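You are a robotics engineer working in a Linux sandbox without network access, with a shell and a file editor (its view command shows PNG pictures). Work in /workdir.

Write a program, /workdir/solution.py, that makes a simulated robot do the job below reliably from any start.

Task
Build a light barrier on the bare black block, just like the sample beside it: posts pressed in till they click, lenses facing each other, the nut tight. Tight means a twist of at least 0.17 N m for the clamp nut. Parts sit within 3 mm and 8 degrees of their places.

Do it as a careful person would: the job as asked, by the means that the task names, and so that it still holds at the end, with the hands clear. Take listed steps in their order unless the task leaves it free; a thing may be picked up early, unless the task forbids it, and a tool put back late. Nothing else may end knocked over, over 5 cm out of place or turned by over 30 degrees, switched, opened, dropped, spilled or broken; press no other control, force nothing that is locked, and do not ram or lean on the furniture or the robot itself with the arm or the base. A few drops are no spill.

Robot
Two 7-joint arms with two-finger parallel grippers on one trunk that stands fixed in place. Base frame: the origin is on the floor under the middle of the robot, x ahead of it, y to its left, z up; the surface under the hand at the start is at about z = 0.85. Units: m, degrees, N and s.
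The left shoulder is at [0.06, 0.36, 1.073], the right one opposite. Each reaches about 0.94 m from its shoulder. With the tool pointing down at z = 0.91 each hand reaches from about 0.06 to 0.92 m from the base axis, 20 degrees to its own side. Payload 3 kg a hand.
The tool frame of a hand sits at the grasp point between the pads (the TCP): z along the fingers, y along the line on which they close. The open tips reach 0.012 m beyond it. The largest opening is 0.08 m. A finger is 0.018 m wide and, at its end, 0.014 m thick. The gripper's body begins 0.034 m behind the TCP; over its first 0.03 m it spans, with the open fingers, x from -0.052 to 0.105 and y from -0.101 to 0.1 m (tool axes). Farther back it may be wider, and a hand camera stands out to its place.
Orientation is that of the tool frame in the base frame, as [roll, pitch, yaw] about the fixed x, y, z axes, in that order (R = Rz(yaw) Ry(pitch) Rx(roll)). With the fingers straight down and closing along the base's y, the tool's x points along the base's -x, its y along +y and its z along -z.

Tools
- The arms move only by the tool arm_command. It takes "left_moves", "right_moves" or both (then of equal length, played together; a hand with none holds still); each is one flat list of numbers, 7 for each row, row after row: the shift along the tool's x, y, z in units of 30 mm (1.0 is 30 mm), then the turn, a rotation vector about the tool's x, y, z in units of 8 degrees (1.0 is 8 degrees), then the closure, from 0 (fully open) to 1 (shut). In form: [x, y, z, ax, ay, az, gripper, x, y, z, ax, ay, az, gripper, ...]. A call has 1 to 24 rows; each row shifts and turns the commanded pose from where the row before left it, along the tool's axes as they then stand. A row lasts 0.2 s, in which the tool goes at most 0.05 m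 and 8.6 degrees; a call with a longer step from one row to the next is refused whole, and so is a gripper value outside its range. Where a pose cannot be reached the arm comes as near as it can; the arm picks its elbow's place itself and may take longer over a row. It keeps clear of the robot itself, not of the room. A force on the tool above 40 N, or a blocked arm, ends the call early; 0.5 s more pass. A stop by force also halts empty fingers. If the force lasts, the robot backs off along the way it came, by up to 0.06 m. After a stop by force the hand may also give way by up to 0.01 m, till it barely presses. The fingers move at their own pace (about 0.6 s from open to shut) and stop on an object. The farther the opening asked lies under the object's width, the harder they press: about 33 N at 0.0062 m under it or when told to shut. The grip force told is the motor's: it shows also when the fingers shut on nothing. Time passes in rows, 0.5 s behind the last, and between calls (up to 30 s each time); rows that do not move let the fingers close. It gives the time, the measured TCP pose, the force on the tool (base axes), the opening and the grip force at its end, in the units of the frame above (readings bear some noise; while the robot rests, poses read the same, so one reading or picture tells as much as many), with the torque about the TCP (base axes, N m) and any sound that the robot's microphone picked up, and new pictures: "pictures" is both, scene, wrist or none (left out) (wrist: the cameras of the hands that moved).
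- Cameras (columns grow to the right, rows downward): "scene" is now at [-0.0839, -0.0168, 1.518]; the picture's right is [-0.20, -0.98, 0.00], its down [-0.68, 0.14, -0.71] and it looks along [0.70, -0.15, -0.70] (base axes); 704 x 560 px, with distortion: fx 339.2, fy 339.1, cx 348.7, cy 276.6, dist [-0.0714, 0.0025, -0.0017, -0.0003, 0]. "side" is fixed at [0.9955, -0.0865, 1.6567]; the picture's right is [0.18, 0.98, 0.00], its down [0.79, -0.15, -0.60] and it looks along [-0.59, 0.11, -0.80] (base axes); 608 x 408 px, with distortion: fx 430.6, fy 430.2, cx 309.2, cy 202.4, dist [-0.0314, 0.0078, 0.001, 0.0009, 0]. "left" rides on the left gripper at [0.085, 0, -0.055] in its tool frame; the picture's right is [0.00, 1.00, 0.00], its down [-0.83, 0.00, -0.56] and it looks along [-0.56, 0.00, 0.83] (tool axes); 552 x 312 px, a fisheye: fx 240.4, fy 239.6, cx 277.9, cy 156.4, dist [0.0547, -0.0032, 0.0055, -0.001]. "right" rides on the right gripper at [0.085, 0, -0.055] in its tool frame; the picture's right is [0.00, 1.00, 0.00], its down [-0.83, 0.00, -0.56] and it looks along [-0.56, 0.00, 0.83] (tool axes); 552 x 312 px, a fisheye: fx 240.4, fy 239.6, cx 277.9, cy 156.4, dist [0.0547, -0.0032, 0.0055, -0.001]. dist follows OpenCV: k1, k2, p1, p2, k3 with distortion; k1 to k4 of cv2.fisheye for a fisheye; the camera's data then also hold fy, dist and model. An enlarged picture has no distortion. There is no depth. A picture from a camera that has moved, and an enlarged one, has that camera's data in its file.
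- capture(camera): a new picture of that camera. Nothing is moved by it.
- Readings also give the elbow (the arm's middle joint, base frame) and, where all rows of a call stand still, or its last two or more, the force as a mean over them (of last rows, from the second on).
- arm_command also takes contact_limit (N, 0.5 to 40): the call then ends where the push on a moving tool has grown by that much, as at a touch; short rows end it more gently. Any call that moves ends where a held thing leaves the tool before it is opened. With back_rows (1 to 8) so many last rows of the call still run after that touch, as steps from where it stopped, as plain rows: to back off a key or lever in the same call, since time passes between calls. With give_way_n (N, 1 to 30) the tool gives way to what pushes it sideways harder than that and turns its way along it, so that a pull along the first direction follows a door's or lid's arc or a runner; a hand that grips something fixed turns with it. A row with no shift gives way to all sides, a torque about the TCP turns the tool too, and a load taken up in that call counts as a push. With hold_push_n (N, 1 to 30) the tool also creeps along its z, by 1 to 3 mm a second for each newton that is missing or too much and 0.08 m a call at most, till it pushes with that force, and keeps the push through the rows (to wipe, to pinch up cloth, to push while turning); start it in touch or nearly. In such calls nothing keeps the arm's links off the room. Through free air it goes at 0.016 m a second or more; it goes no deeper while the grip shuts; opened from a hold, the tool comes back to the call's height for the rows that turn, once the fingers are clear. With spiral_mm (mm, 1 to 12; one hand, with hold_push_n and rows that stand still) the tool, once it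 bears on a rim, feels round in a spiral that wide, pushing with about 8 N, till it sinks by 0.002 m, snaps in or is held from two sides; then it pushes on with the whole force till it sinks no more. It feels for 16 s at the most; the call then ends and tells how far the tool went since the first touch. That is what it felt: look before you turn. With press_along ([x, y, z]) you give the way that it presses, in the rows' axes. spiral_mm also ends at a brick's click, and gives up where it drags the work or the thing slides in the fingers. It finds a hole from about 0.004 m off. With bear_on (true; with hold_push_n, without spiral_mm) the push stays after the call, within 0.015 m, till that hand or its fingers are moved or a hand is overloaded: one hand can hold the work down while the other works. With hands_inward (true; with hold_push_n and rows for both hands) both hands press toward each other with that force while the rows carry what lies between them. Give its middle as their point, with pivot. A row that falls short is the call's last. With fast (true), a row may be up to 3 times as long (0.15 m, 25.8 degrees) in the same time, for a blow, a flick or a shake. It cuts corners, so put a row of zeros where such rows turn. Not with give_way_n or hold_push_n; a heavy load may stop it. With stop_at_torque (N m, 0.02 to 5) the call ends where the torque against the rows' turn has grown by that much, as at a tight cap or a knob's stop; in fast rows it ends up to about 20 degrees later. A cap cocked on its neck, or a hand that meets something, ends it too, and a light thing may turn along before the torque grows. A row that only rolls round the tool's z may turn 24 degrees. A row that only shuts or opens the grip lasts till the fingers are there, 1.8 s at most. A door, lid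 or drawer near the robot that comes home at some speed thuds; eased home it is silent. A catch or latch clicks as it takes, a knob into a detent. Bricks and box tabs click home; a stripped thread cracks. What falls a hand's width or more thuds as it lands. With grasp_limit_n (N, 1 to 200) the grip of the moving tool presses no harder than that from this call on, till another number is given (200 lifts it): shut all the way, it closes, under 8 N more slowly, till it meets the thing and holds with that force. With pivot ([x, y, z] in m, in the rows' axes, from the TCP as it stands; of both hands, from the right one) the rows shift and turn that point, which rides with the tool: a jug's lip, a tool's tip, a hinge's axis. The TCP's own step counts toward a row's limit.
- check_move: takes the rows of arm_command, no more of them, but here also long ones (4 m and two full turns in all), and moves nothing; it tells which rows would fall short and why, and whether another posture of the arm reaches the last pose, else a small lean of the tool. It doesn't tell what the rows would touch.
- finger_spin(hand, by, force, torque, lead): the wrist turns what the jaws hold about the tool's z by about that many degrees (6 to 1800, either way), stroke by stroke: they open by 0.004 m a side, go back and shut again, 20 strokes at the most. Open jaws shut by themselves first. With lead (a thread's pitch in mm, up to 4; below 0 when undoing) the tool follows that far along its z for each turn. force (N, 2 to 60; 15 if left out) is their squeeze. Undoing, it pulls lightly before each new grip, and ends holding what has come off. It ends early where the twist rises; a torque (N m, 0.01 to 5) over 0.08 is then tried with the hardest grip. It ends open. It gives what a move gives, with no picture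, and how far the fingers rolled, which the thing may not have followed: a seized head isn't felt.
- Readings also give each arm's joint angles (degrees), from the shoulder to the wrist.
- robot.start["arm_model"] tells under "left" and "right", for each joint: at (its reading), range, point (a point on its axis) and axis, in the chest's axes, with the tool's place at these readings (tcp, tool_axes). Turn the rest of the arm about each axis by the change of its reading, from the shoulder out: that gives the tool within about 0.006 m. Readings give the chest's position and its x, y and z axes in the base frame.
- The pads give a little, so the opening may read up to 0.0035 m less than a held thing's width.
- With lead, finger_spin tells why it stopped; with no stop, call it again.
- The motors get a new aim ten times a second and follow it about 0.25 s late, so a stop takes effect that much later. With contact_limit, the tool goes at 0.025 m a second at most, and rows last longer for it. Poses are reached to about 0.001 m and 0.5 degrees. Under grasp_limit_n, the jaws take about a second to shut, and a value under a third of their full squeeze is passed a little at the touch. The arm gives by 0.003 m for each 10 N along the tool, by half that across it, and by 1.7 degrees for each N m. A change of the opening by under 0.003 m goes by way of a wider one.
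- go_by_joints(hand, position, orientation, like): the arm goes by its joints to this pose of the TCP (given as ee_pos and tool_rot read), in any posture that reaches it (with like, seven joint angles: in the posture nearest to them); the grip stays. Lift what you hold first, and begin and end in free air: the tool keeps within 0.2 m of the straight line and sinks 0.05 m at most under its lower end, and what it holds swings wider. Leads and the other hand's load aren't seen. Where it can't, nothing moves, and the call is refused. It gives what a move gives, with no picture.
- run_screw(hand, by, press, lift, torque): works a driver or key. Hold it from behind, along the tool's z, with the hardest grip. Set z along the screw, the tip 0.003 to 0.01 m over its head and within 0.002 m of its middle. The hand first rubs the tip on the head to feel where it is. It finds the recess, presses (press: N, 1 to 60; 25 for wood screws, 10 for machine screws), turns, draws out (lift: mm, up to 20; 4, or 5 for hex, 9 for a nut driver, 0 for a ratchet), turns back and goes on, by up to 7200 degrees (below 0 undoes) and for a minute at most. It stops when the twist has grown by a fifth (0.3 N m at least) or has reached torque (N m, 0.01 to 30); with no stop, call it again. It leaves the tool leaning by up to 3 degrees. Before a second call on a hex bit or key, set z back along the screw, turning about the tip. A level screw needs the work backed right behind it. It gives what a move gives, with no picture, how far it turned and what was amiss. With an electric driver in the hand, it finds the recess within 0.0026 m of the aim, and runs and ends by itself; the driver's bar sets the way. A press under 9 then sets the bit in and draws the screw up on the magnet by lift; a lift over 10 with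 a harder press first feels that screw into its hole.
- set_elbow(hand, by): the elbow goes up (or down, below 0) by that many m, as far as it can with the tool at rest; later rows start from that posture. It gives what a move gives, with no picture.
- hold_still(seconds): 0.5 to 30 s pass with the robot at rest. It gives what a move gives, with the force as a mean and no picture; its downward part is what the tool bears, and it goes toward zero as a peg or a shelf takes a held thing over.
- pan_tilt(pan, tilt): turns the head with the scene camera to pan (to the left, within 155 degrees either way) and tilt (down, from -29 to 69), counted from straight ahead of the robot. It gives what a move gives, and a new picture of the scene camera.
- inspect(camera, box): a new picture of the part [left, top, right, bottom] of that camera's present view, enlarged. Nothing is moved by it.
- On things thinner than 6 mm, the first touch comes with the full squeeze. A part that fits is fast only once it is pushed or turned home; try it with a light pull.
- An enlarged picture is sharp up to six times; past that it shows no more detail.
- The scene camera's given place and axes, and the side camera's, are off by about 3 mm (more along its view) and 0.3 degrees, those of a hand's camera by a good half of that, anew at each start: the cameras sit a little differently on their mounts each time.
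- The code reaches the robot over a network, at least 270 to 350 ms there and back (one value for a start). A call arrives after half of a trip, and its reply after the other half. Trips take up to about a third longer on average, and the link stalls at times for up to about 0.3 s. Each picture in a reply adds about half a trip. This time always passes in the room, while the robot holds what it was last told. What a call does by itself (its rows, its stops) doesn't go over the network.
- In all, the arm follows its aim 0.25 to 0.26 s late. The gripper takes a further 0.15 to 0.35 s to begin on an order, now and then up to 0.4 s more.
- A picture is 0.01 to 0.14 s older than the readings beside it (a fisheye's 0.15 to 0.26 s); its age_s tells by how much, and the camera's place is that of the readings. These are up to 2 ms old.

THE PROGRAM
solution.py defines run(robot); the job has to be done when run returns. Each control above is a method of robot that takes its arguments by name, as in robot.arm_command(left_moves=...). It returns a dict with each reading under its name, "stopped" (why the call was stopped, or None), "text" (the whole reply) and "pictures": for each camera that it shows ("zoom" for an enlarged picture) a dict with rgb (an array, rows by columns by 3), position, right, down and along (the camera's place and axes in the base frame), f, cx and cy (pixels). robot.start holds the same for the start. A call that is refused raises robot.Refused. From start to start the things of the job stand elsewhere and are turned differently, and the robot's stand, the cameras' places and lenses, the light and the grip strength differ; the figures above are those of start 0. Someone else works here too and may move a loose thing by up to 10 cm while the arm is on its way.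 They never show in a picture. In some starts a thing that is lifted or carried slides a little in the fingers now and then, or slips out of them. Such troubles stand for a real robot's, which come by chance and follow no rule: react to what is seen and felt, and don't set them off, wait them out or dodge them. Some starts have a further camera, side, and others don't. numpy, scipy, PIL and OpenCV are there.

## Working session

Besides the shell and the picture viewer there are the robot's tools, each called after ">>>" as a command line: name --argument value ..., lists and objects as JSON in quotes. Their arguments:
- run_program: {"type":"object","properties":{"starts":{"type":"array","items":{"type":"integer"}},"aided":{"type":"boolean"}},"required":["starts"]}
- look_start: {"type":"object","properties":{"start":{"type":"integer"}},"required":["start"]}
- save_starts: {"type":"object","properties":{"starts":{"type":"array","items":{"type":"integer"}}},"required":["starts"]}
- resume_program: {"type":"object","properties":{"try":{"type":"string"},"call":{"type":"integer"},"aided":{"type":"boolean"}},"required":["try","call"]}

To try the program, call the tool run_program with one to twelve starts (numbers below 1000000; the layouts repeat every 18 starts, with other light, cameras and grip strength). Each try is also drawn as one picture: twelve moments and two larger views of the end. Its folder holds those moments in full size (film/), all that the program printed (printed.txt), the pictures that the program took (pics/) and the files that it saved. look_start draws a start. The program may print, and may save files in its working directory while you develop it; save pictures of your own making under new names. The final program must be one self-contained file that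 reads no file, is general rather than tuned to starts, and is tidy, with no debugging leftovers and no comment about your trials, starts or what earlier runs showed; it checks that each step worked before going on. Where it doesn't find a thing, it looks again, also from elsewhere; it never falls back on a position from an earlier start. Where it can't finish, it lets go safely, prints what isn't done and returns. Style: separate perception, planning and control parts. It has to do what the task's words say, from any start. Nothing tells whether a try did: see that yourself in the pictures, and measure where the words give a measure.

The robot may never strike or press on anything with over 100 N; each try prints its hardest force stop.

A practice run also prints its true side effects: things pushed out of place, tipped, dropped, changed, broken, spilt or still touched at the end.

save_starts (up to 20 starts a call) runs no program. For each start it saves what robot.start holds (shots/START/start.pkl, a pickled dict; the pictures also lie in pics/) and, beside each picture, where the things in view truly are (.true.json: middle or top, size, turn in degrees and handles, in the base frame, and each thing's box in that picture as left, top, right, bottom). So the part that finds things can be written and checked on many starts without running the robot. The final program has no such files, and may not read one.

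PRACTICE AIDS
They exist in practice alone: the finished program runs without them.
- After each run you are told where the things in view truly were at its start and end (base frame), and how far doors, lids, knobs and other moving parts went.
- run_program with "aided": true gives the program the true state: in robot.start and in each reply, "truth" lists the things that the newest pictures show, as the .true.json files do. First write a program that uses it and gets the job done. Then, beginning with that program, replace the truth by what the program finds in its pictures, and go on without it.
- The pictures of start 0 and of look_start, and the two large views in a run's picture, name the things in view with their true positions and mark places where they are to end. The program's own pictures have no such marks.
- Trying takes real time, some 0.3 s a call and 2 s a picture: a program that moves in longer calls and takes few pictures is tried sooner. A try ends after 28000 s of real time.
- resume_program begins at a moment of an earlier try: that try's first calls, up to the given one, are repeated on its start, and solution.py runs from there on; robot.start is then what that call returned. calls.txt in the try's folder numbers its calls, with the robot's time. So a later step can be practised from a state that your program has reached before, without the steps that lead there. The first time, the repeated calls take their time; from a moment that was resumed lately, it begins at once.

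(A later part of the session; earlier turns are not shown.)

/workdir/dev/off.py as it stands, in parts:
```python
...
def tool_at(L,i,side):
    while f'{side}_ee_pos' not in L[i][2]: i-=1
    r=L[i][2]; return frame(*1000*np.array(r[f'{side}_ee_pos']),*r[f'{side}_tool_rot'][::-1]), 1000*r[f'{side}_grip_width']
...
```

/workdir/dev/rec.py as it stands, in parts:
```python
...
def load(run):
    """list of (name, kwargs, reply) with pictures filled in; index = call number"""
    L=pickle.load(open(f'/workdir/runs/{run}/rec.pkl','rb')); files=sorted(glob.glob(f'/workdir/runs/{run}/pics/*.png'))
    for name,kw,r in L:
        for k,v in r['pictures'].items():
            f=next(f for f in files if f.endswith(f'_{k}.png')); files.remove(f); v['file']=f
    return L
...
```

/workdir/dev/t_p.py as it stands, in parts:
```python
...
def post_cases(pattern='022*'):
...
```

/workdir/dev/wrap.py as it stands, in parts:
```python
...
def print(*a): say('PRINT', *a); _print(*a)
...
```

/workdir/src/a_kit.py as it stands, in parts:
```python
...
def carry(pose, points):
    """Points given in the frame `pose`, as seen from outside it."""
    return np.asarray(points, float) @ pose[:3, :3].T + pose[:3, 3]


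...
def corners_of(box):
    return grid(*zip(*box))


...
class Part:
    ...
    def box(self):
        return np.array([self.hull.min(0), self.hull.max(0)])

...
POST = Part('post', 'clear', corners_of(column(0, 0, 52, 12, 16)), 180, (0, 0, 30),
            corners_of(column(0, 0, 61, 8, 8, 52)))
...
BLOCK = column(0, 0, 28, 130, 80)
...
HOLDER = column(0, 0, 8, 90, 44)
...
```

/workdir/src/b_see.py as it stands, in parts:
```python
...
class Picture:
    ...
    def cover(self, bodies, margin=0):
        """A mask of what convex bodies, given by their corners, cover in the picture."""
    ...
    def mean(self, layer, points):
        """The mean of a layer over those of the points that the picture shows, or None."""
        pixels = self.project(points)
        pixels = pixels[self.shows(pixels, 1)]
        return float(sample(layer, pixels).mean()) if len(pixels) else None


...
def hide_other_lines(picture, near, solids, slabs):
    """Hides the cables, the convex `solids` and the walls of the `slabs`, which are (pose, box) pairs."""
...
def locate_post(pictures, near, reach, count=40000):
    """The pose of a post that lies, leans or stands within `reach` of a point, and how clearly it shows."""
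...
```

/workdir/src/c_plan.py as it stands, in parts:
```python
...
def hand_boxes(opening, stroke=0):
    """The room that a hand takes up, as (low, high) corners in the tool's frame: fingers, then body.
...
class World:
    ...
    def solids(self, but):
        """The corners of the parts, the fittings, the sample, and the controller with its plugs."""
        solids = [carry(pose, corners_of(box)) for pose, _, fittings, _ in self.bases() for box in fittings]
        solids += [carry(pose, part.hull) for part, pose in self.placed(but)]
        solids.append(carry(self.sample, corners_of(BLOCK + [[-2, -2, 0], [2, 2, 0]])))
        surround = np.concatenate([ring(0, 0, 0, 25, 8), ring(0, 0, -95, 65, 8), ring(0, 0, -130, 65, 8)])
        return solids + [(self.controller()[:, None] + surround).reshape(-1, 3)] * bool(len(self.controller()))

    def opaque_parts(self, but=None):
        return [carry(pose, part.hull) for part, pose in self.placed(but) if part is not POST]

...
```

```bash
cd /workdir/dev && cat > t_p7.py <<'E'
from t_p import *
t0=time.time(); k=int(sys.argv[1])
for n,d in enumerate(post_cases()):
    if n%2!=k or d['err']<5 and d['score']>230: continue
    w=d['world']; L=_L=load(d['run'])
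    for p,i in zip(d['P'],d['idx']):
        side=L[i][1]['camera']; T,wd=tool_at(L,i,side)
        p.hidden=p.cover([carry(T,corners_of(b)) for b in hand_boxes(wd)[:4]]+w.opaque_parts(),3)
        hide_other_lines(p,d['near'],w.solids(but=w.loose[POST]),[(w.block,BLOCK),(w.holder,HOLDER)])
    pose,score=locate_post(d['P'],d['near'],d['reach'])
    err=min([norm(t-carry(pose,POST.box.mean(0))) for t in d['ts']]+[999])
    print(d['run'][9:],d['call'],d['reach'],'%.0f>%.0f'%(d['score'],score),'T' if err<5 else 'F',end=' | ',flush=True)
E
(timeout 500 python3 t_p7.py 0 > /tmp/o1.txt 2>&1 &); timeout 500 python3 t_p7.py 1; sleep 15; echo; cat /tmp/o1.txt
```

```text
0 289 20 144>149 F | 12 217 20 200>138 T | 5 200 110 65>72 T | 5 214 20 120>12 F | 5 230 20 290>9 F | 5 242 20 185>13 F | 5 252 20 249>14 F | 5 266 20 282>12 F | 5 281 20 162>11 F | 5 292 20 368>20 F | 5 303 20 327>0 F | 5 312 20 442>0 F | 7 217 20 171>173 T | 8 225 20 142>77 F | 8 248 110 54>32 F | 8 260 20 194>12 F | 8 269 20 251>0 F | 8 278 20 265>23 F | 
0 207 110 101>95 T | 0 282 110 221>153 T | 0 453 110 224>225 T | 1 218 110 160>137 T | 11 209 110 197>196 T | 11 222 110 192>194 T | 12 210 110 271>168 F | 13 234 110 114>118 F | 13 247 110 161>148 T | 5 194 110 74>82 T | 5 207 110 81>85 F | 5 224 110 169>24 F | 5 236 110 443>61 F | 5 247 110 307>32 F | 5 261 110 443>32 F | 5 275 110 211>35 F | 5 287 110 188>27 F | 5 298 110 222>21 F | 5 307 110 450>47 F | 7 210 110 142>141 T | 8 220 110 99>49 F | 8 241 110 45>38 F | 8 255 110 137>47 F | 8 265 110 169>39 F | 
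```

>>> run_program --starts '[0,5,8,11,12,13,14,17]' --aided true

```text
start 0: the program ran to its end; ended at 815 s after 389 calls; force stops 0; side effects: none; picture: runs/024_start0/film.png
truly, at the start (base frame, m): barrier block middle [0.491, 0.044, 0.884], turned -136.0 degrees; sender head middle [0.521, -0.072, 0.86], turned -3.0 degrees; receiver head middle [0.731, -0.104, 0.86], turned 8.0 degrees; fibre amplifier middle [0.297, 0.101, 0.859], turned -91.0 degrees; clamp strap middle [0.351, 0.044, 0.854], turned -20.0 degrees; acrylic post middle [0.607, -0.013, 0.888], turned -45.0 degrees; acrylic post middle [0.641, -0.046, 0.888], turned -45.0 degrees; clamp nut middle [0.453, -0.08, 0.857], turned -53.0 degrees; controller power switch middle [0.664, 0.382, 0.973], turned to 18.0 degrees (shut -18.0, open 18.0); zero button middle [0.732, 0.308, 0.959], slid to -0.0 (shut 0.0, open 0.003); bulb test button middle [0.778, 0.262, 0.959], slid to -0.0 (shut 0.0, open 0.003); seat cable plug middle [0.665, 0.266, 0.878], turned -45.0 degrees; gate cable plug middle [0.618, 0.314, 0.878], turned -45.0 degrees; holder cable plug middle [0.713, 0.218, 0.878], turned -45.0 degrees; post holder middle [0.624, -0.03, 0.86], turned -45.0 degrees; sample barrier middle [0.389, 0.215, 0.9], turned -58.0 degrees
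truly, at the end (base frame, m): barrier block middle [0.49, 0.044, 0.884], turned -136.0 degrees; sender head middle [0.532, 0.053, 0.94], turned -136.0 degrees; receiver head middle [0.479, 0.003, 0.94], turned 44.0 degrees; fibre amplifier middle [0.496, 0.074, 0.887], turned -137.0 degrees; clamp strap middle [0.463, 0.043, 0.9], turned -136.0 degrees; acrylic post middle [0.476, 0.0, 0.909], turned -136.0 degrees; acrylic post middle [0.534, 0.056, 0.909], turned -136.0 degrees; clamp nut middle [0.465, 0.045, 0.912], turned -50.0 degrees; sample barrier middle [0.389, 0.215, 0.9], turned -58.0 degrees; controller power switch middle [0.664, 0.382, 0.973], turned to 18.0 degrees (shut -18.0, open 18.0); gate cable plug middle [0.618, 0.314, 0.878], turned -45.0 degrees; zero button middle [0.732, 0.308, 0.959], slid to -0.0 (shut 0.0, open 0.003); seat cable plug middle [0.665, 0.266, 0.878], turned -45.0 degrees
truly, parts that move: controller power switch turns from -18 (shut) to 18 (open) degrees: 18 at the start, 18 to 18 on the way, 18 at the end; zero button slides from 0 (shut) to 3 (open) mm: -0 at the start, -0 to -0 on the way, -0 at the end; bulb test button slides from 0 (shut) to 3 (open) mm: -0 at the start, -0 to -0 on the way, -0 at the end; sprung fixture plate slides from 0 (shut) to 4 (open) mm: -0 at the start, -0 to -0 on the way, -0 at the end
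Trying again: the post slipped out of the fingers.
Trying again: the post slipped out of the fingers.
The light barrier is built.
t 814.9 calls 389

start 5: the program ran to its end; ended at 1096 s after 504 calls; force stops 0; side effects: none; picture: runs/024_start5/film.png
truly, at the start (base frame, m): barrier block middle [0.535, 0.15, 0.884], turned -52.0 degrees; sender head middle [0.407, 0.031, 0.86], turned -29.0 degrees; receiver head middle [0.437, 0.074, 0.86], turned -18.0 degrees; fibre amplifier middle [0.324, 0.134, 0.859], turned -58.0 degrees; clamp strap middle [0.294, 0.185, 0.854], turned 36.0 degrees; acrylic post middle [0.652, 0.049, 0.888], turned -21.0 degrees; acrylic post middle [0.696, 0.032, 0.888], turned -21.0 degrees; clamp nut middle [0.489, -0.018, 0.857], turned -177.0 degrees; controller power switch middle [0.664, 0.452, 0.973], turned to 18.0 degrees (shut -18.0, open 18.0); zero button middle [0.732, 0.378, 0.959], slid to -0.0 (shut 0.0, open 0.003); gate cable plug middle [0.618, 0.384, 0.878], turned -45.0 degrees; post holder middle [0.674, 0.041, 0.86], turned -21.0 degrees; bulb test button middle [0.778, 0.332, 0.959], slid to -0.0 (shut 0.0, open 0.003); seat cable plug middle [0.665, 0.337, 0.878], turned -45.0 degrees; holder cable plug middle [0.713, 0.289, 0.878], turned -45.0 degrees; sample barrier middle [0.394, 0.26, 0.9], turned -37.0 degrees
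truly, at the end (base frame, m): barrier block middle [0.535, 0.15, 0.884], turned -52.0 degrees; sender head middle [0.529, 0.193, 0.94], turned -51.0 degrees; receiver head middle [0.575, 0.135, 0.94], turned 129.0 degrees; fibre amplifier middle [0.505, 0.158, 0.887], turned -52.0 degrees; clamp strap middle [0.534, 0.123, 0.9], turned -52.0 degrees; acrylic post middle [0.577, 0.133, 0.909], turned -52.0 degrees; acrylic post middle [0.527, 0.195, 0.909], turned 129.0 degrees; clamp nut middle [0.531, 0.126, 0.912], turned 155.0 degrees; sample barrier middle [0.394, 0.26, 0.9], turned -37.0 degrees; controller power switch middle [0.664, 0.452, 0.973], turned to 18.0 degrees (shut -18.0, open 18.0); gate cable plug middle [0.618, 0.384, 0.878], turned -45.0 degrees; seat cable plug middle [0.665, 0.337, 0.878], turned -45.0 degrees; zero button middle [0.732, 0.378, 0.959], slid to -0.0 (shut 0.0, open 0.003)
truly, parts that move: controller power switch turns from -18 (shut) to 18 (open) degrees: 18 at the start, 18 to 18 on the way, 18 at the end; zero button slides from 0 (shut) to 3 (open) mm: -0 at the start, -0 to -0 on the way, -0 at the end; bulb test button slides from 0 (shut) to 3 (open) mm: -0 at the start, -0 to -0 on the way, -0 at the end
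Trying again: the post slipped out of the fingers.
The light barrier is built.
t 1096.0 calls 504

start 8: the program ran to its end; ended at 954 s after 461 calls; force stops 0; side effects: none; picture: runs/024_start8/film.png
truly, at the start (base frame, m): barrier block middle [0.54, 0.165, 0.884], turned -57.0 degrees; sender head middle [0.384, 0.101, 0.86], turned 102.0 degrees; receiver head middle [0.416, 0.133, 0.86], turned -172.0 degrees; fibre amplifier middle [0.497, -0.006, 0.859], turned 94.0 degrees; clamp strap middle [0.658, -0.027, 0.854], turned -140.0 degrees; acrylic post middle [0.61, 0.067, 0.888], turned -50.0 degrees; acrylic post middle [0.641, 0.03, 0.888], turned -50.0 degrees; clamp nut middle [0.455, 0.099, 0.857], turned -164.0 degrees; post holder middle [0.626, 0.048, 0.86], turned -50.0 degrees; sample barrier middle [0.344, 0.218, 0.9], turned -36.0 degrees; controller power switch middle [0.664, 0.452, 0.973], turned to 18.0 degrees (shut -18.0, open 18.0); gate cable plug middle [0.618, 0.384, 0.878], turned -45.0 degrees; zero button middle [0.732, 0.378, 0.959], slid to -0.0 (shut 0.0, open 0.003); seat cable plug middle [0.665, 0.337, 0.878], turned -45.0 degrees; bulb test button middle [0.778, 0.332, 0.959], slid to -0.0 (shut 0.0, open 0.003); holder cable plug middle [0.713, 0.289, 0.878], turned -45.0 degrees
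truly, at the end (base frame, m): barrier block middle [0.539, 0.165, 0.884], turned -57.0 degrees; sender head middle [0.538, 0.207, 0.94], turned -57.0 degrees; receiver head middle [0.577, 0.146, 0.94], turned 124.0 degrees; fibre amplifier middle [0.51, 0.175, 0.887], turned -57.0 degrees; clamp strap middle [0.536, 0.137, 0.9], turned -58.0 degrees; acrylic post middle [0.579, 0.143, 0.909], turned -57.0 degrees; acrylic post middle [0.536, 0.21, 0.908], turned -57.0 degrees; clamp nut middle [0.533, 0.14, 0.912], turned 169.0 degrees; sample barrier middle [0.344, 0.218, 0.9], turned -36.0 degrees; controller power switch middle [0.664, 0.452, 0.973], turned to 18.0 degrees (shut -18.0, open 18.0); gate cable plug middle [0.618, 0.384, 0.878], turned -45.0 degrees; seat cable plug middle [0.665, 0.337, 0.878], turned -45.0 degrees; zero button middle [0.732, 0.378, 0.959], slid to -0.0 (shut 0.0, open 0.003)
truly, parts that move: controller power switch turns from -18 (shut) to 18 (open) degrees: 18 at the start, 18 to 18 on the way, 18 at the end; zero button slides from 0 (shut) to 3 (open) mm: -0 at the start, -0 to -0 on the way, -0 at the end; bulb test button slides from 0 (shut) to 3 (open) mm: -0 at the start, -0 to -0 on the way, -0 at the end
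Trying again: the post slipped out of the fingers.
The light barrier is built.
t 953.6 calls 461

start 11: the program ran to its end; ended at 685 s after 372 calls; force stops 0; side effects: none; picture: runs/024_start11/film.png
truly, at the start (base frame, m): barrier block middle [0.534, 0.114, 0.884], turned 139.0 degrees; sender head middle [0.601, 0.025, 0.86], turned 69.0 degrees; receiver head middle [0.504, -0.159, 0.86], turned -92.0 degrees; fibre amplifier middle [0.385, 0.073, 0.859], turned 153.0 degrees; clamp strap middle [0.282, 0.067, 0.854], turned -24.0 degrees; acrylic post middle [0.622, -0.063, 0.888], turned -50.0 degrees; acrylic post middle [0.653, -0.1, 0.888], turned -50.0 degrees; clamp nut middle [0.526, -0.041, 0.857], turned -52.0 degrees; controller power switch middle [0.664, 0.381, 0.973], turned to 18.0 degrees (shut -18.0, open 18.0); zero button middle [0.732, 0.308, 0.959], slid to -0.0 (shut 0.0, open 0.003); bulb test button middle [0.778, 0.262, 0.959], slid to -0.0 (shut 0.0, open 0.003); gate cable plug middle [0.618, 0.314, 0.878], turned -45.0 degrees; seat cable plug middle [0.665, 0.266, 0.878], turned -45.0 degrees; holder cable plug middle [0.713, 0.218, 0.878], turned -45.0 degrees; sample barrier middle [0.42, 0.239, 0.9], turned -35.0 degrees; post holder middle [0.637, -0.081, 0.86], turned -50.0 degrees
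truly, at the end (base frame, m): barrier block middle [0.534, 0.114, 0.884], turned 139.0 degrees; sender head middle [0.547, 0.073, 0.94], turned 140.0 degrees; receiver head middle [0.492, 0.121, 0.94], turned -41.0 degrees; fibre amplifier middle [0.564, 0.111, 0.887], turned 139.0 degrees; clamp strap middle [0.53, 0.141, 0.9], turned 138.0 degrees; acrylic post middle [0.55, 0.071, 0.909], turned -41.0 degrees; acrylic post middle [0.49, 0.124, 0.909], turned -41.0 degrees; clamp nut middle [0.533, 0.139, 0.912], turned -64.0 degrees; sample barrier middle [0.42, 0.239, 0.9], turned -35.0 degrees; controller power switch middle [0.664, 0.381, 0.973], turned to 18.0 degrees (shut -18.0, open 18.0); gate cable plug middle [0.618, 0.314, 0.878], turned -45.0 degrees; zero button middle [0.732, 0.308, 0.959], slid to -0.0 (shut 0.0, open 0.003); seat cable plug middle [0.665, 0.266, 0.878], turned -45.0 degrees
truly, parts that move: controller power switch turns from -18 (shut) to 18 (open) degrees: 18 at the start, 18 to 18 on the way, 18 at the end; zero button slides from 0 (shut) to 3 (open) mm: -0 at the start, -0 to -0 on the way, -0 at the end; bulb test button slides from 0 (shut) to 3 (open) mm: -0 at the start, -0 to -0 on the way, -0 at the end
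Trying again: the post slipped out of the fingers.
The light barrier is built.
t 684.7 calls 372

start 12: the program ran to its end; ended at 630 s after 348 calls; force stops 0; side effects: none; picture: runs/024_start12/film.png
truly, at the start (base frame, m): barrier block middle [0.56, 0.132, 0.884], turned -52.0 degrees; sender head middle [0.535, -0.03, 0.86], turned -67.0 degrees; receiver head middle [0.412, 0.201, 0.86], turned -161.0 degrees; fibre amplifier middle [0.429, 0.108, 0.859], turned -128.0 degrees; clamp strap middle [0.463, 0.038, 0.854], turned 148.0 degrees; acrylic post middle [0.608, -0.002, 0.888], turned -9.0 degrees; acrylic post middle [0.655, -0.009, 0.888], turned -9.0 degrees; clamp nut middle [0.496, 0.073, 0.857], turned 78.0 degrees; controller power switch middle [0.699, 0.417, 0.973], turned to 18.0 degrees (shut -18.0, open 18.0); zero button middle [0.767, 0.343, 0.959], slid to -0.0 (shut 0.0, open 0.003); post holder middle [0.631, -0.006, 0.86], turned -9.0 degrees; gate cable plug middle [0.653, 0.349, 0.878], turned -45.0 degrees; sample barrier middle [0.47, 0.264, 0.9], turned -46.0 degrees; seat cable plug middle [0.701, 0.301, 0.878], turned -45.0 degrees; bulb test button middle [0.813, 0.297, 0.959], slid to -0.0 (shut 0.0, open 0.003); holder cable plug middle [0.748, 0.253, 0.878], turned -45.0 degrees
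truly, at the end (base frame, m): barrier block middle [0.56, 0.131, 0.884], turned -52.0 degrees; sender head middle [0.555, 0.174, 0.94], turned -52.0 degrees; receiver head middle [0.6, 0.116, 0.94], turned 128.0 degrees; fibre amplifier middle [0.53, 0.14, 0.887], turned -52.0 degrees; clamp strap middle [0.558, 0.104, 0.9], turned -51.0 degrees; acrylic post middle [0.553, 0.177, 0.909], turned -52.0 degrees; acrylic post middle [0.602, 0.113, 0.909], turned -52.0 degrees; clamp nut middle [0.556, 0.107, 0.912], turned 41.0 degrees; sample barrier middle [0.47, 0.264, 0.9], turned -46.0 degrees; controller power switch middle [0.699, 0.417, 0.973], turned to 18.0 degrees (shut -18.0, open 18.0); gate cable plug middle [0.653, 0.349, 0.878], turned -45.0 degrees
truly, parts that move: controller power switch turns from -18 (shut) to 18 (open) degrees: 18 at the start, 18 to 18 on the way, 18 at the end; zero button slides from 0 (shut) to 3 (open) mm: -0 at the start, -0 to -0 on the way, -0 at the end; bulb test button slides from 0 (shut) to 3 (open) mm: -0 at the start, -0 to -0 on the way, -0 at the end
Trying again: the post slipped out of the fingers.
The light barrier is built.
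t 630.2 calls 348

start 13: the program ran to its end; ended at 932 s after 442 calls; force stops 0; side effects: none; picture: runs/024_start13/film.png
truly, at the start (base frame, m): barrier block middle [0.55, 0.09, 0.884], turned -31.0 degrees; sender head middle [0.433, 0.07, 0.86], turned 167.0 degrees; receiver head middle [0.506, -0.133, 0.86], turned 156.0 degrees; fibre amplifier middle [0.388, -0.028, 0.859], turned -119.0 degrees; clamp strap middle [0.312, 0.096, 0.854], turned 46.0 degrees; acrylic post middle [0.546, -0.062, 0.888], turned -68.0 degrees; acrylic post middle [0.563, -0.106, 0.888], turned -68.0 degrees; clamp nut middle [0.602, -0.014, 0.857], turned -116.0 degrees; controller power switch middle [0.664, 0.382, 0.973], turned to 18.0 degrees (shut -18.0, open 18.0); zero button middle [0.732, 0.308, 0.959], slid to -0.0 (shut 0.0, open 0.003); gate cable plug middle [0.618, 0.314, 0.878], turned -45.0 degrees; bulb test button middle [0.778, 0.262, 0.959], slid to -0.0 (shut 0.0, open 0.003); seat cable plug middle [0.665, 0.266, 0.878], turned -45.0 degrees; post holder middle [0.554, -0.084, 0.86], turned -68.0 degrees; holder cable plug middle [0.713, 0.218, 0.878], turned -45.0 degrees; sample barrier middle [0.384, 0.191, 0.9], turned -33.0 degrees
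truly, at the end (base frame, m): barrier block middle [0.55, 0.089, 0.884], turned -31.0 degrees; sender head middle [0.53, 0.127, 0.94], turned -32.0 degrees; receiver head middle [0.592, 0.089, 0.94], turned 148.0 degrees; fibre amplifier middle [0.519, 0.087, 0.887], turned -32.0 degrees; clamp strap middle [0.558, 0.064, 0.9], turned -32.0 degrees; acrylic post middle [0.595, 0.087, 0.909], turned -31.0 degrees; acrylic post middle [0.527, 0.129, 0.909], turned -32.0 degrees; clamp nut middle [0.555, 0.065, 0.912], turned -119.0 degrees; controller power switch middle [0.664, 0.382, 0.973], turned to 18.0 degrees (shut -18.0, open 18.0); sample barrier middle [0.384, 0.191, 0.9], turned -33.0 degrees; gate cable plug middle [0.618, 0.314, 0.878], turned -45.0 degrees; zero button middle [0.732, 0.308, 0.959], slid to -0.0 (shut 0.0, open 0.003); seat cable plug middle [0.665, 0.266, 0.878], turned -45.0 degrees
truly, parts that move: controller power switch turns from -18 (shut) to 18 (open) degrees: 18 at the start, 18 to 18 on the way, 18 at the end; zero button slides from 0 (shut) to 3 (open) mm: -0 at the start, -0 to -0 on the way, -0 at the end; bulb test button slides from 0 (shut) to 3 (open) mm: -0 at the start, -0 to -0 on the way, -0 at the end
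Trying again: the clamp strap slipped out of the fingers.
Trying again: the post slipped out of the fingers.
The light barrier is built.
t 932.1 calls 442

start 14: the program ran to its end; ended at 824 s after 421 calls; force stops 0; side effects: none; picture: runs/024_start14/film.png
truly, at the start (base frame, m): barrier block middle [0.607, 0.11, 0.884], turned -51.0 degrees; sender head middle [0.504, 0.025, 0.86], turned -150.0 degrees; receiver head middle [0.398, 0.122, 0.86], turned -71.0 degrees; fibre amplifier middle [0.418, 0.06, 0.859], turned 169.0 degrees; clamp strap middle [0.589, -0.087, 0.854], turned 10.0 degrees; acrylic post middle [0.719, 0.035, 0.888], turned -69.0 degrees; acrylic post middle [0.737, -0.01, 0.888], turned -69.0 degrees; clamp nut middle [0.538, 0.07, 0.857], turned -62.0 degrees; sample barrier middle [0.475, 0.215, 0.9], turned -14.0 degrees; controller power switch middle [0.735, 0.382, 0.973], turned to 18.0 degrees (shut -18.0, open 18.0); gate cable plug middle [0.688, 0.314, 0.878], turned -45.0 degrees; seat cable plug middle [0.736, 0.266, 0.878], turned -45.0 degrees; zero button middle [0.802, 0.308, 0.959], slid to -0.0 (shut 0.0, open 0.003); holder cable plug middle [0.784, 0.218, 0.878], turned -45.0 degrees; bulb test button middle [0.848, 0.262, 0.959], slid to -0.0 (shut 0.0, open 0.003); post holder middle [0.728, 0.013, 0.86], turned -69.0 degrees
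truly, at the end (base frame, m): barrier block middle [0.606, 0.109, 0.884], turned -52.0 degrees; sender head middle [0.601, 0.151, 0.94], turned -52.0 degrees; receiver head middle [0.646, 0.094, 0.94], turned 128.0 degrees; fibre amplifier middle [0.577, 0.117, 0.887], turned -53.0 degrees; clamp strap middle [0.605, 0.082, 0.9], turned -52.0 degrees; acrylic post middle [0.648, 0.091, 0.909], turned -52.0 degrees; acrylic post middle [0.599, 0.154, 0.909], turned -52.0 degrees; clamp nut middle [0.603, 0.084, 0.912], turned -17.0 degrees; sample barrier middle [0.475, 0.215, 0.9], turned -14.0 degrees; controller power switch middle [0.735, 0.382, 0.973], turned to 18.0 degrees (shut -18.0, open 18.0); gate cable plug middle [0.688, 0.314, 0.878], turned -45.0 degrees
truly, parts that move: controller power switch turns from -18 (shut) to 18 (open) degrees: 18 at the start, 18 to 18 on the way, 18 at the end; zero button slides from 0 (shut) to 3 (open) mm: -0 at the start, -0 to -0 on the way, -0 at the end; bulb test button slides from 0 (shut) to 3 (open) mm: -0 at the start, -0 to -0 on the way, -0 at the end
Trying again: the clamp nut slipped out of the fingers.
Trying again: the clamp nut slipped out of the fingers.
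Trying again: the post slipped out of the fingers.
The light barrier is built.
t 823.8 calls 421

start 17: the program ran to its end; ended at 792 s after 382 calls; force stops 0; side effects: none; picture: runs/024_start17/film.png
truly, at the start (base frame, m): barrier block middle [0.663, 0.084, 0.884], turned -39.0 degrees; sender head middle [0.57, 0.068, 0.86], turned -51.0 degrees; receiver head middle [0.707, -0.092, 0.86], turned 23.0 degrees; fibre amplifier middle [0.488, 0.062, 0.859], turned 21.0 degrees; clamp strap middle [0.6, -0.079, 0.854], turned 137.0 degrees; acrylic post middle [0.751, -0.057, 0.888], turned -44.0 degrees; acrylic post middle [0.786, -0.091, 0.888], turned -44.0 degrees; clamp nut middle [0.744, 0.011, 0.857], turned 91.0 degrees; controller power switch middle [0.805, 0.382, 0.973], turned to 18.0 degrees (shut -18.0, open 18.0); sample barrier middle [0.572, 0.213, 0.9], turned -41.0 degrees; zero button middle [0.873, 0.308, 0.959], slid to -0.0 (shut 0.0, open 0.003); gate cable plug middle [0.759, 0.314, 0.878], turned -45.0 degrees; post holder middle [0.768, -0.074, 0.86], turned -44.0 degrees; seat cable plug middle [0.807, 0.266, 0.878], turned -45.0 degrees; bulb test button middle [0.919, 0.262, 0.959], slid to -0.0 (shut 0.0, open 0.003); holder cable plug middle [0.854, 0.218, 0.878], turned -45.0 degrees
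truly, at the end (base frame, m): barrier block middle [0.662, 0.083, 0.884], turned -39.0 degrees; sender head middle [0.648, 0.123, 0.94], turned -39.0 degrees; receiver head middle [0.705, 0.077, 0.94], turned 141.0 degrees; fibre amplifier middle [0.632, 0.085, 0.887], turned -39.0 degrees; clamp strap middle [0.667, 0.056, 0.9], turned -38.0 degrees; acrylic post middle [0.645, 0.125, 0.909], turned -39.0 degrees; acrylic post middle [0.707, 0.075, 0.909], turned -39.0 degrees; clamp nut middle [0.664, 0.058, 0.912], turned 71.0 degrees; sample barrier middle [0.572, 0.213, 0.9], turned -41.0 degrees
truly, parts that move: controller power switch turns from -18 (shut) to 18 (open) degrees: 18 at the start, 18 to 18 on the way, 18 at the end; zero button slides from 0 (shut) to 3 (open) mm: -0 at the start, -0 to -0 on the way, -0 at the end; bulb test button slides from 0 (shut) to 3 (open) mm: -0 at the start, -0 to -0 on the way, -0 at the end
Trying again: the post slipped out of the fingers.
The light barrier is built.
t 791.5 calls 382
```

```bash
cd /workdir; ls; cp -r src old/src_024; wc -l src/*; ls runs | tail -20
```

```text
dev
mk.sh
old
pics
runs
shots
solution.py
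src
start0
   243 src/a_kit.py
   704 src/b_see.py
   643 src/c_plan.py
   130 src/d_control.py
   594 src/e_job.py
  2314 total
020_start6
020_start9
021_start16
022_start0
022_start1
022_start11
022_start12
022_start13
022_start5
022_start7
022_start8
023_start11
024_start0
024_start11
024_start12
024_start13
024_start14
024_start17
024_start5
024_start8
```

```bash
cd /workdir; timeout 100 python3 dev/ev.py 024; cat mk.sh
```

```text
024_start0 |ampL p27.6 |strL p45.9 |nutL p61.0 |posL #178 SIM #178 <insert the post slipped out of the fingers> |posL #203 <insert the post slipped out of the fingers> |posR p0.0 p0.0 |posL l-43 t47 #261 off(75.0,79.5,t90) #262 off(74.8,63.9,t90) pS28.8 |posR #289 off(0.7,-15.2,t0) pS28.3 |senR p80.0 |recR p80.1 T28:1 T28:1 The light barrier is built.
024_start5 |ampL p28.0 |strR p45.8 |nutR p61.0 |posL #198 SIM #198 <insert the post slipped out of the fingers> |posL p0.0 p0.0 |posL rel #247 off(132.0,-17.4,t0) |posL l22 t61 rel #280 off(72.7,39.6,t90) |posL #310 off(0.5,-15.5,t0) pS28.4 |posL #329 off(2.7,-15.2,t0) pS28.0 |senL p80.3 |senL l29 t43 rel #390 off(3.2,0.1,t59) |senL l-43 t22 rel #408 off(0.7,-0.3,t25) |senL p79.9 |recL p80.2 T28:1 T28:1 The light barrier is built.
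024_start8 |ampL rel |ampL p27.9 #66 off(2.4,0.1,t0) |strL p46.3 |nutL p60.9 |posL #224 SIM #224 <insert the post slipped out of the fingers> |posL t24 p0.0 p0.0 |posR l22 t61 rel #281 off(129.1,8.5,t0) |posR #311 off(0.9,8.8,t0) #312 off(1.7,-1.4,t0) pS36.8 |posR #333 off(0.8,-15.8,t0) pS28.2 |senR rel |senR p81.4 #394 off(1.2,-0.6,t9) |recL l-22 p80.2 T28:1 T28:1 The light barrier is built.
024_start11 |ampR p28.0 |strR p45.7 |nutR p61.1 |posR #202 SIM #202 <insert the post slipped out of the fingers> |posR #233 off(0.9,-16.3,t0) pS28.1 |posR #254 off(0.9,-15.8,t0) pS28.1 |senR l15 p80.1 |recR p79.9 T28:0 T28:0 T28:0 T25:1 T25:0 T22:1 The light barrier is built.
024_start12 |ampL p28.5 |strL #75 off(3.5,-0.2,t8) #77 off(3.6,-0.1,t4) p46.0 #82 off(0.9,-1.3,t0) |nutL p61.0 |posR #200 SIM #200 <insert the post slipped out of the fingers> |posL #228 off(1.5,-15.0,t0) pS28.1 |posL #249 off(1.3,-14.4,t0) pS27.4 |senL p80.3 |recL l15 #313 off(1.7,-1.4,t0) #315 off(1.6,-1.8,t11) p81.7 T28:1 T28:1 The light barrier is built.
024_start13 |ampL p28.1 #53 off(2.0,0.4,t1) |strL #74 DROP #74 <insert the clamp strap slipped out of the fingers> |strL #92 off(1.5,-0.5,t1) p45.2 |nutL p61.1 |posR #209 SIM #209 <insert the post slipped out of the fingers> |posL p0.0 p0.0 |posL l-8 rel #260 off(56.0,15.2,t90) |posR l22 t61 rel #292 off(34.4,42.6,t90) |posR #324 off(1.3,-16.5,t0) pS27.7 |posR #350 off(1.3,-15.5,t0) pS28.1 |senR l-8 p79.9 |recR p80.6 T28:1 T28:1 The light barrier is built.
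024_start14 |ampL p27.9 #49 off(1.9,0.3,t0) |strL p45.9 |nutL l8 #97 <insert the clamp nut slipped out of the fingers> |nutL l22 t55 rel #111 <mount the clamp nut slipped out of the fingers> |nutL l22 t55 rel #132 off(0.8,0.1,t103) |nutL l22 t68 #155 off(0.8,-2.7,t1) p58.2 #162 off(0.7,-0.4,t0) |posR #268 SIM #268 <insert the post slipped out of the fingers> |posR #299 off(0.4,-16.6,t1) pS28.1 |posR #321 off(0.3,-16.2,t0) pS27.7 |senR p80.1 |recR p80.0 T28:1 T28:1 The light barrier is built.
024_start17 |ampR p28.2 |strR p46.2 |nutR #126 off(1.3,-0.9,t1) p60.9 |posR #221 SIM #221 <insert the post slipped out of the fingers> |posR #250 off(1.3,-16.3,t0) pS28.0 |posR #268 off(0.8,-14.2,t0) pS28.1 |senR rel |senR p80.1 |recR #349 off(0.6,0.9,t2) p80.0 T28:1 T28:1 The light barrier is built.
#!/bin/sh
# ./mk.sh = final; ./mk.sh dev ['{POST: 1}'] = with logging [and drops by opening the fingers]
cd /workdir; cat src/a_kit.py src/b_see.py src/c_plan.py src/d_control.py src/e_job.py > solution.py
[ "$1" = dev ] && cat dev/wrap.py >> solution.py
[ -n "$2" ] && echo "SIMWANTED = $2" >> solution.py
python3 -m py_compile solution.py && wc -l solution.py; rm -rf __pycache__
```

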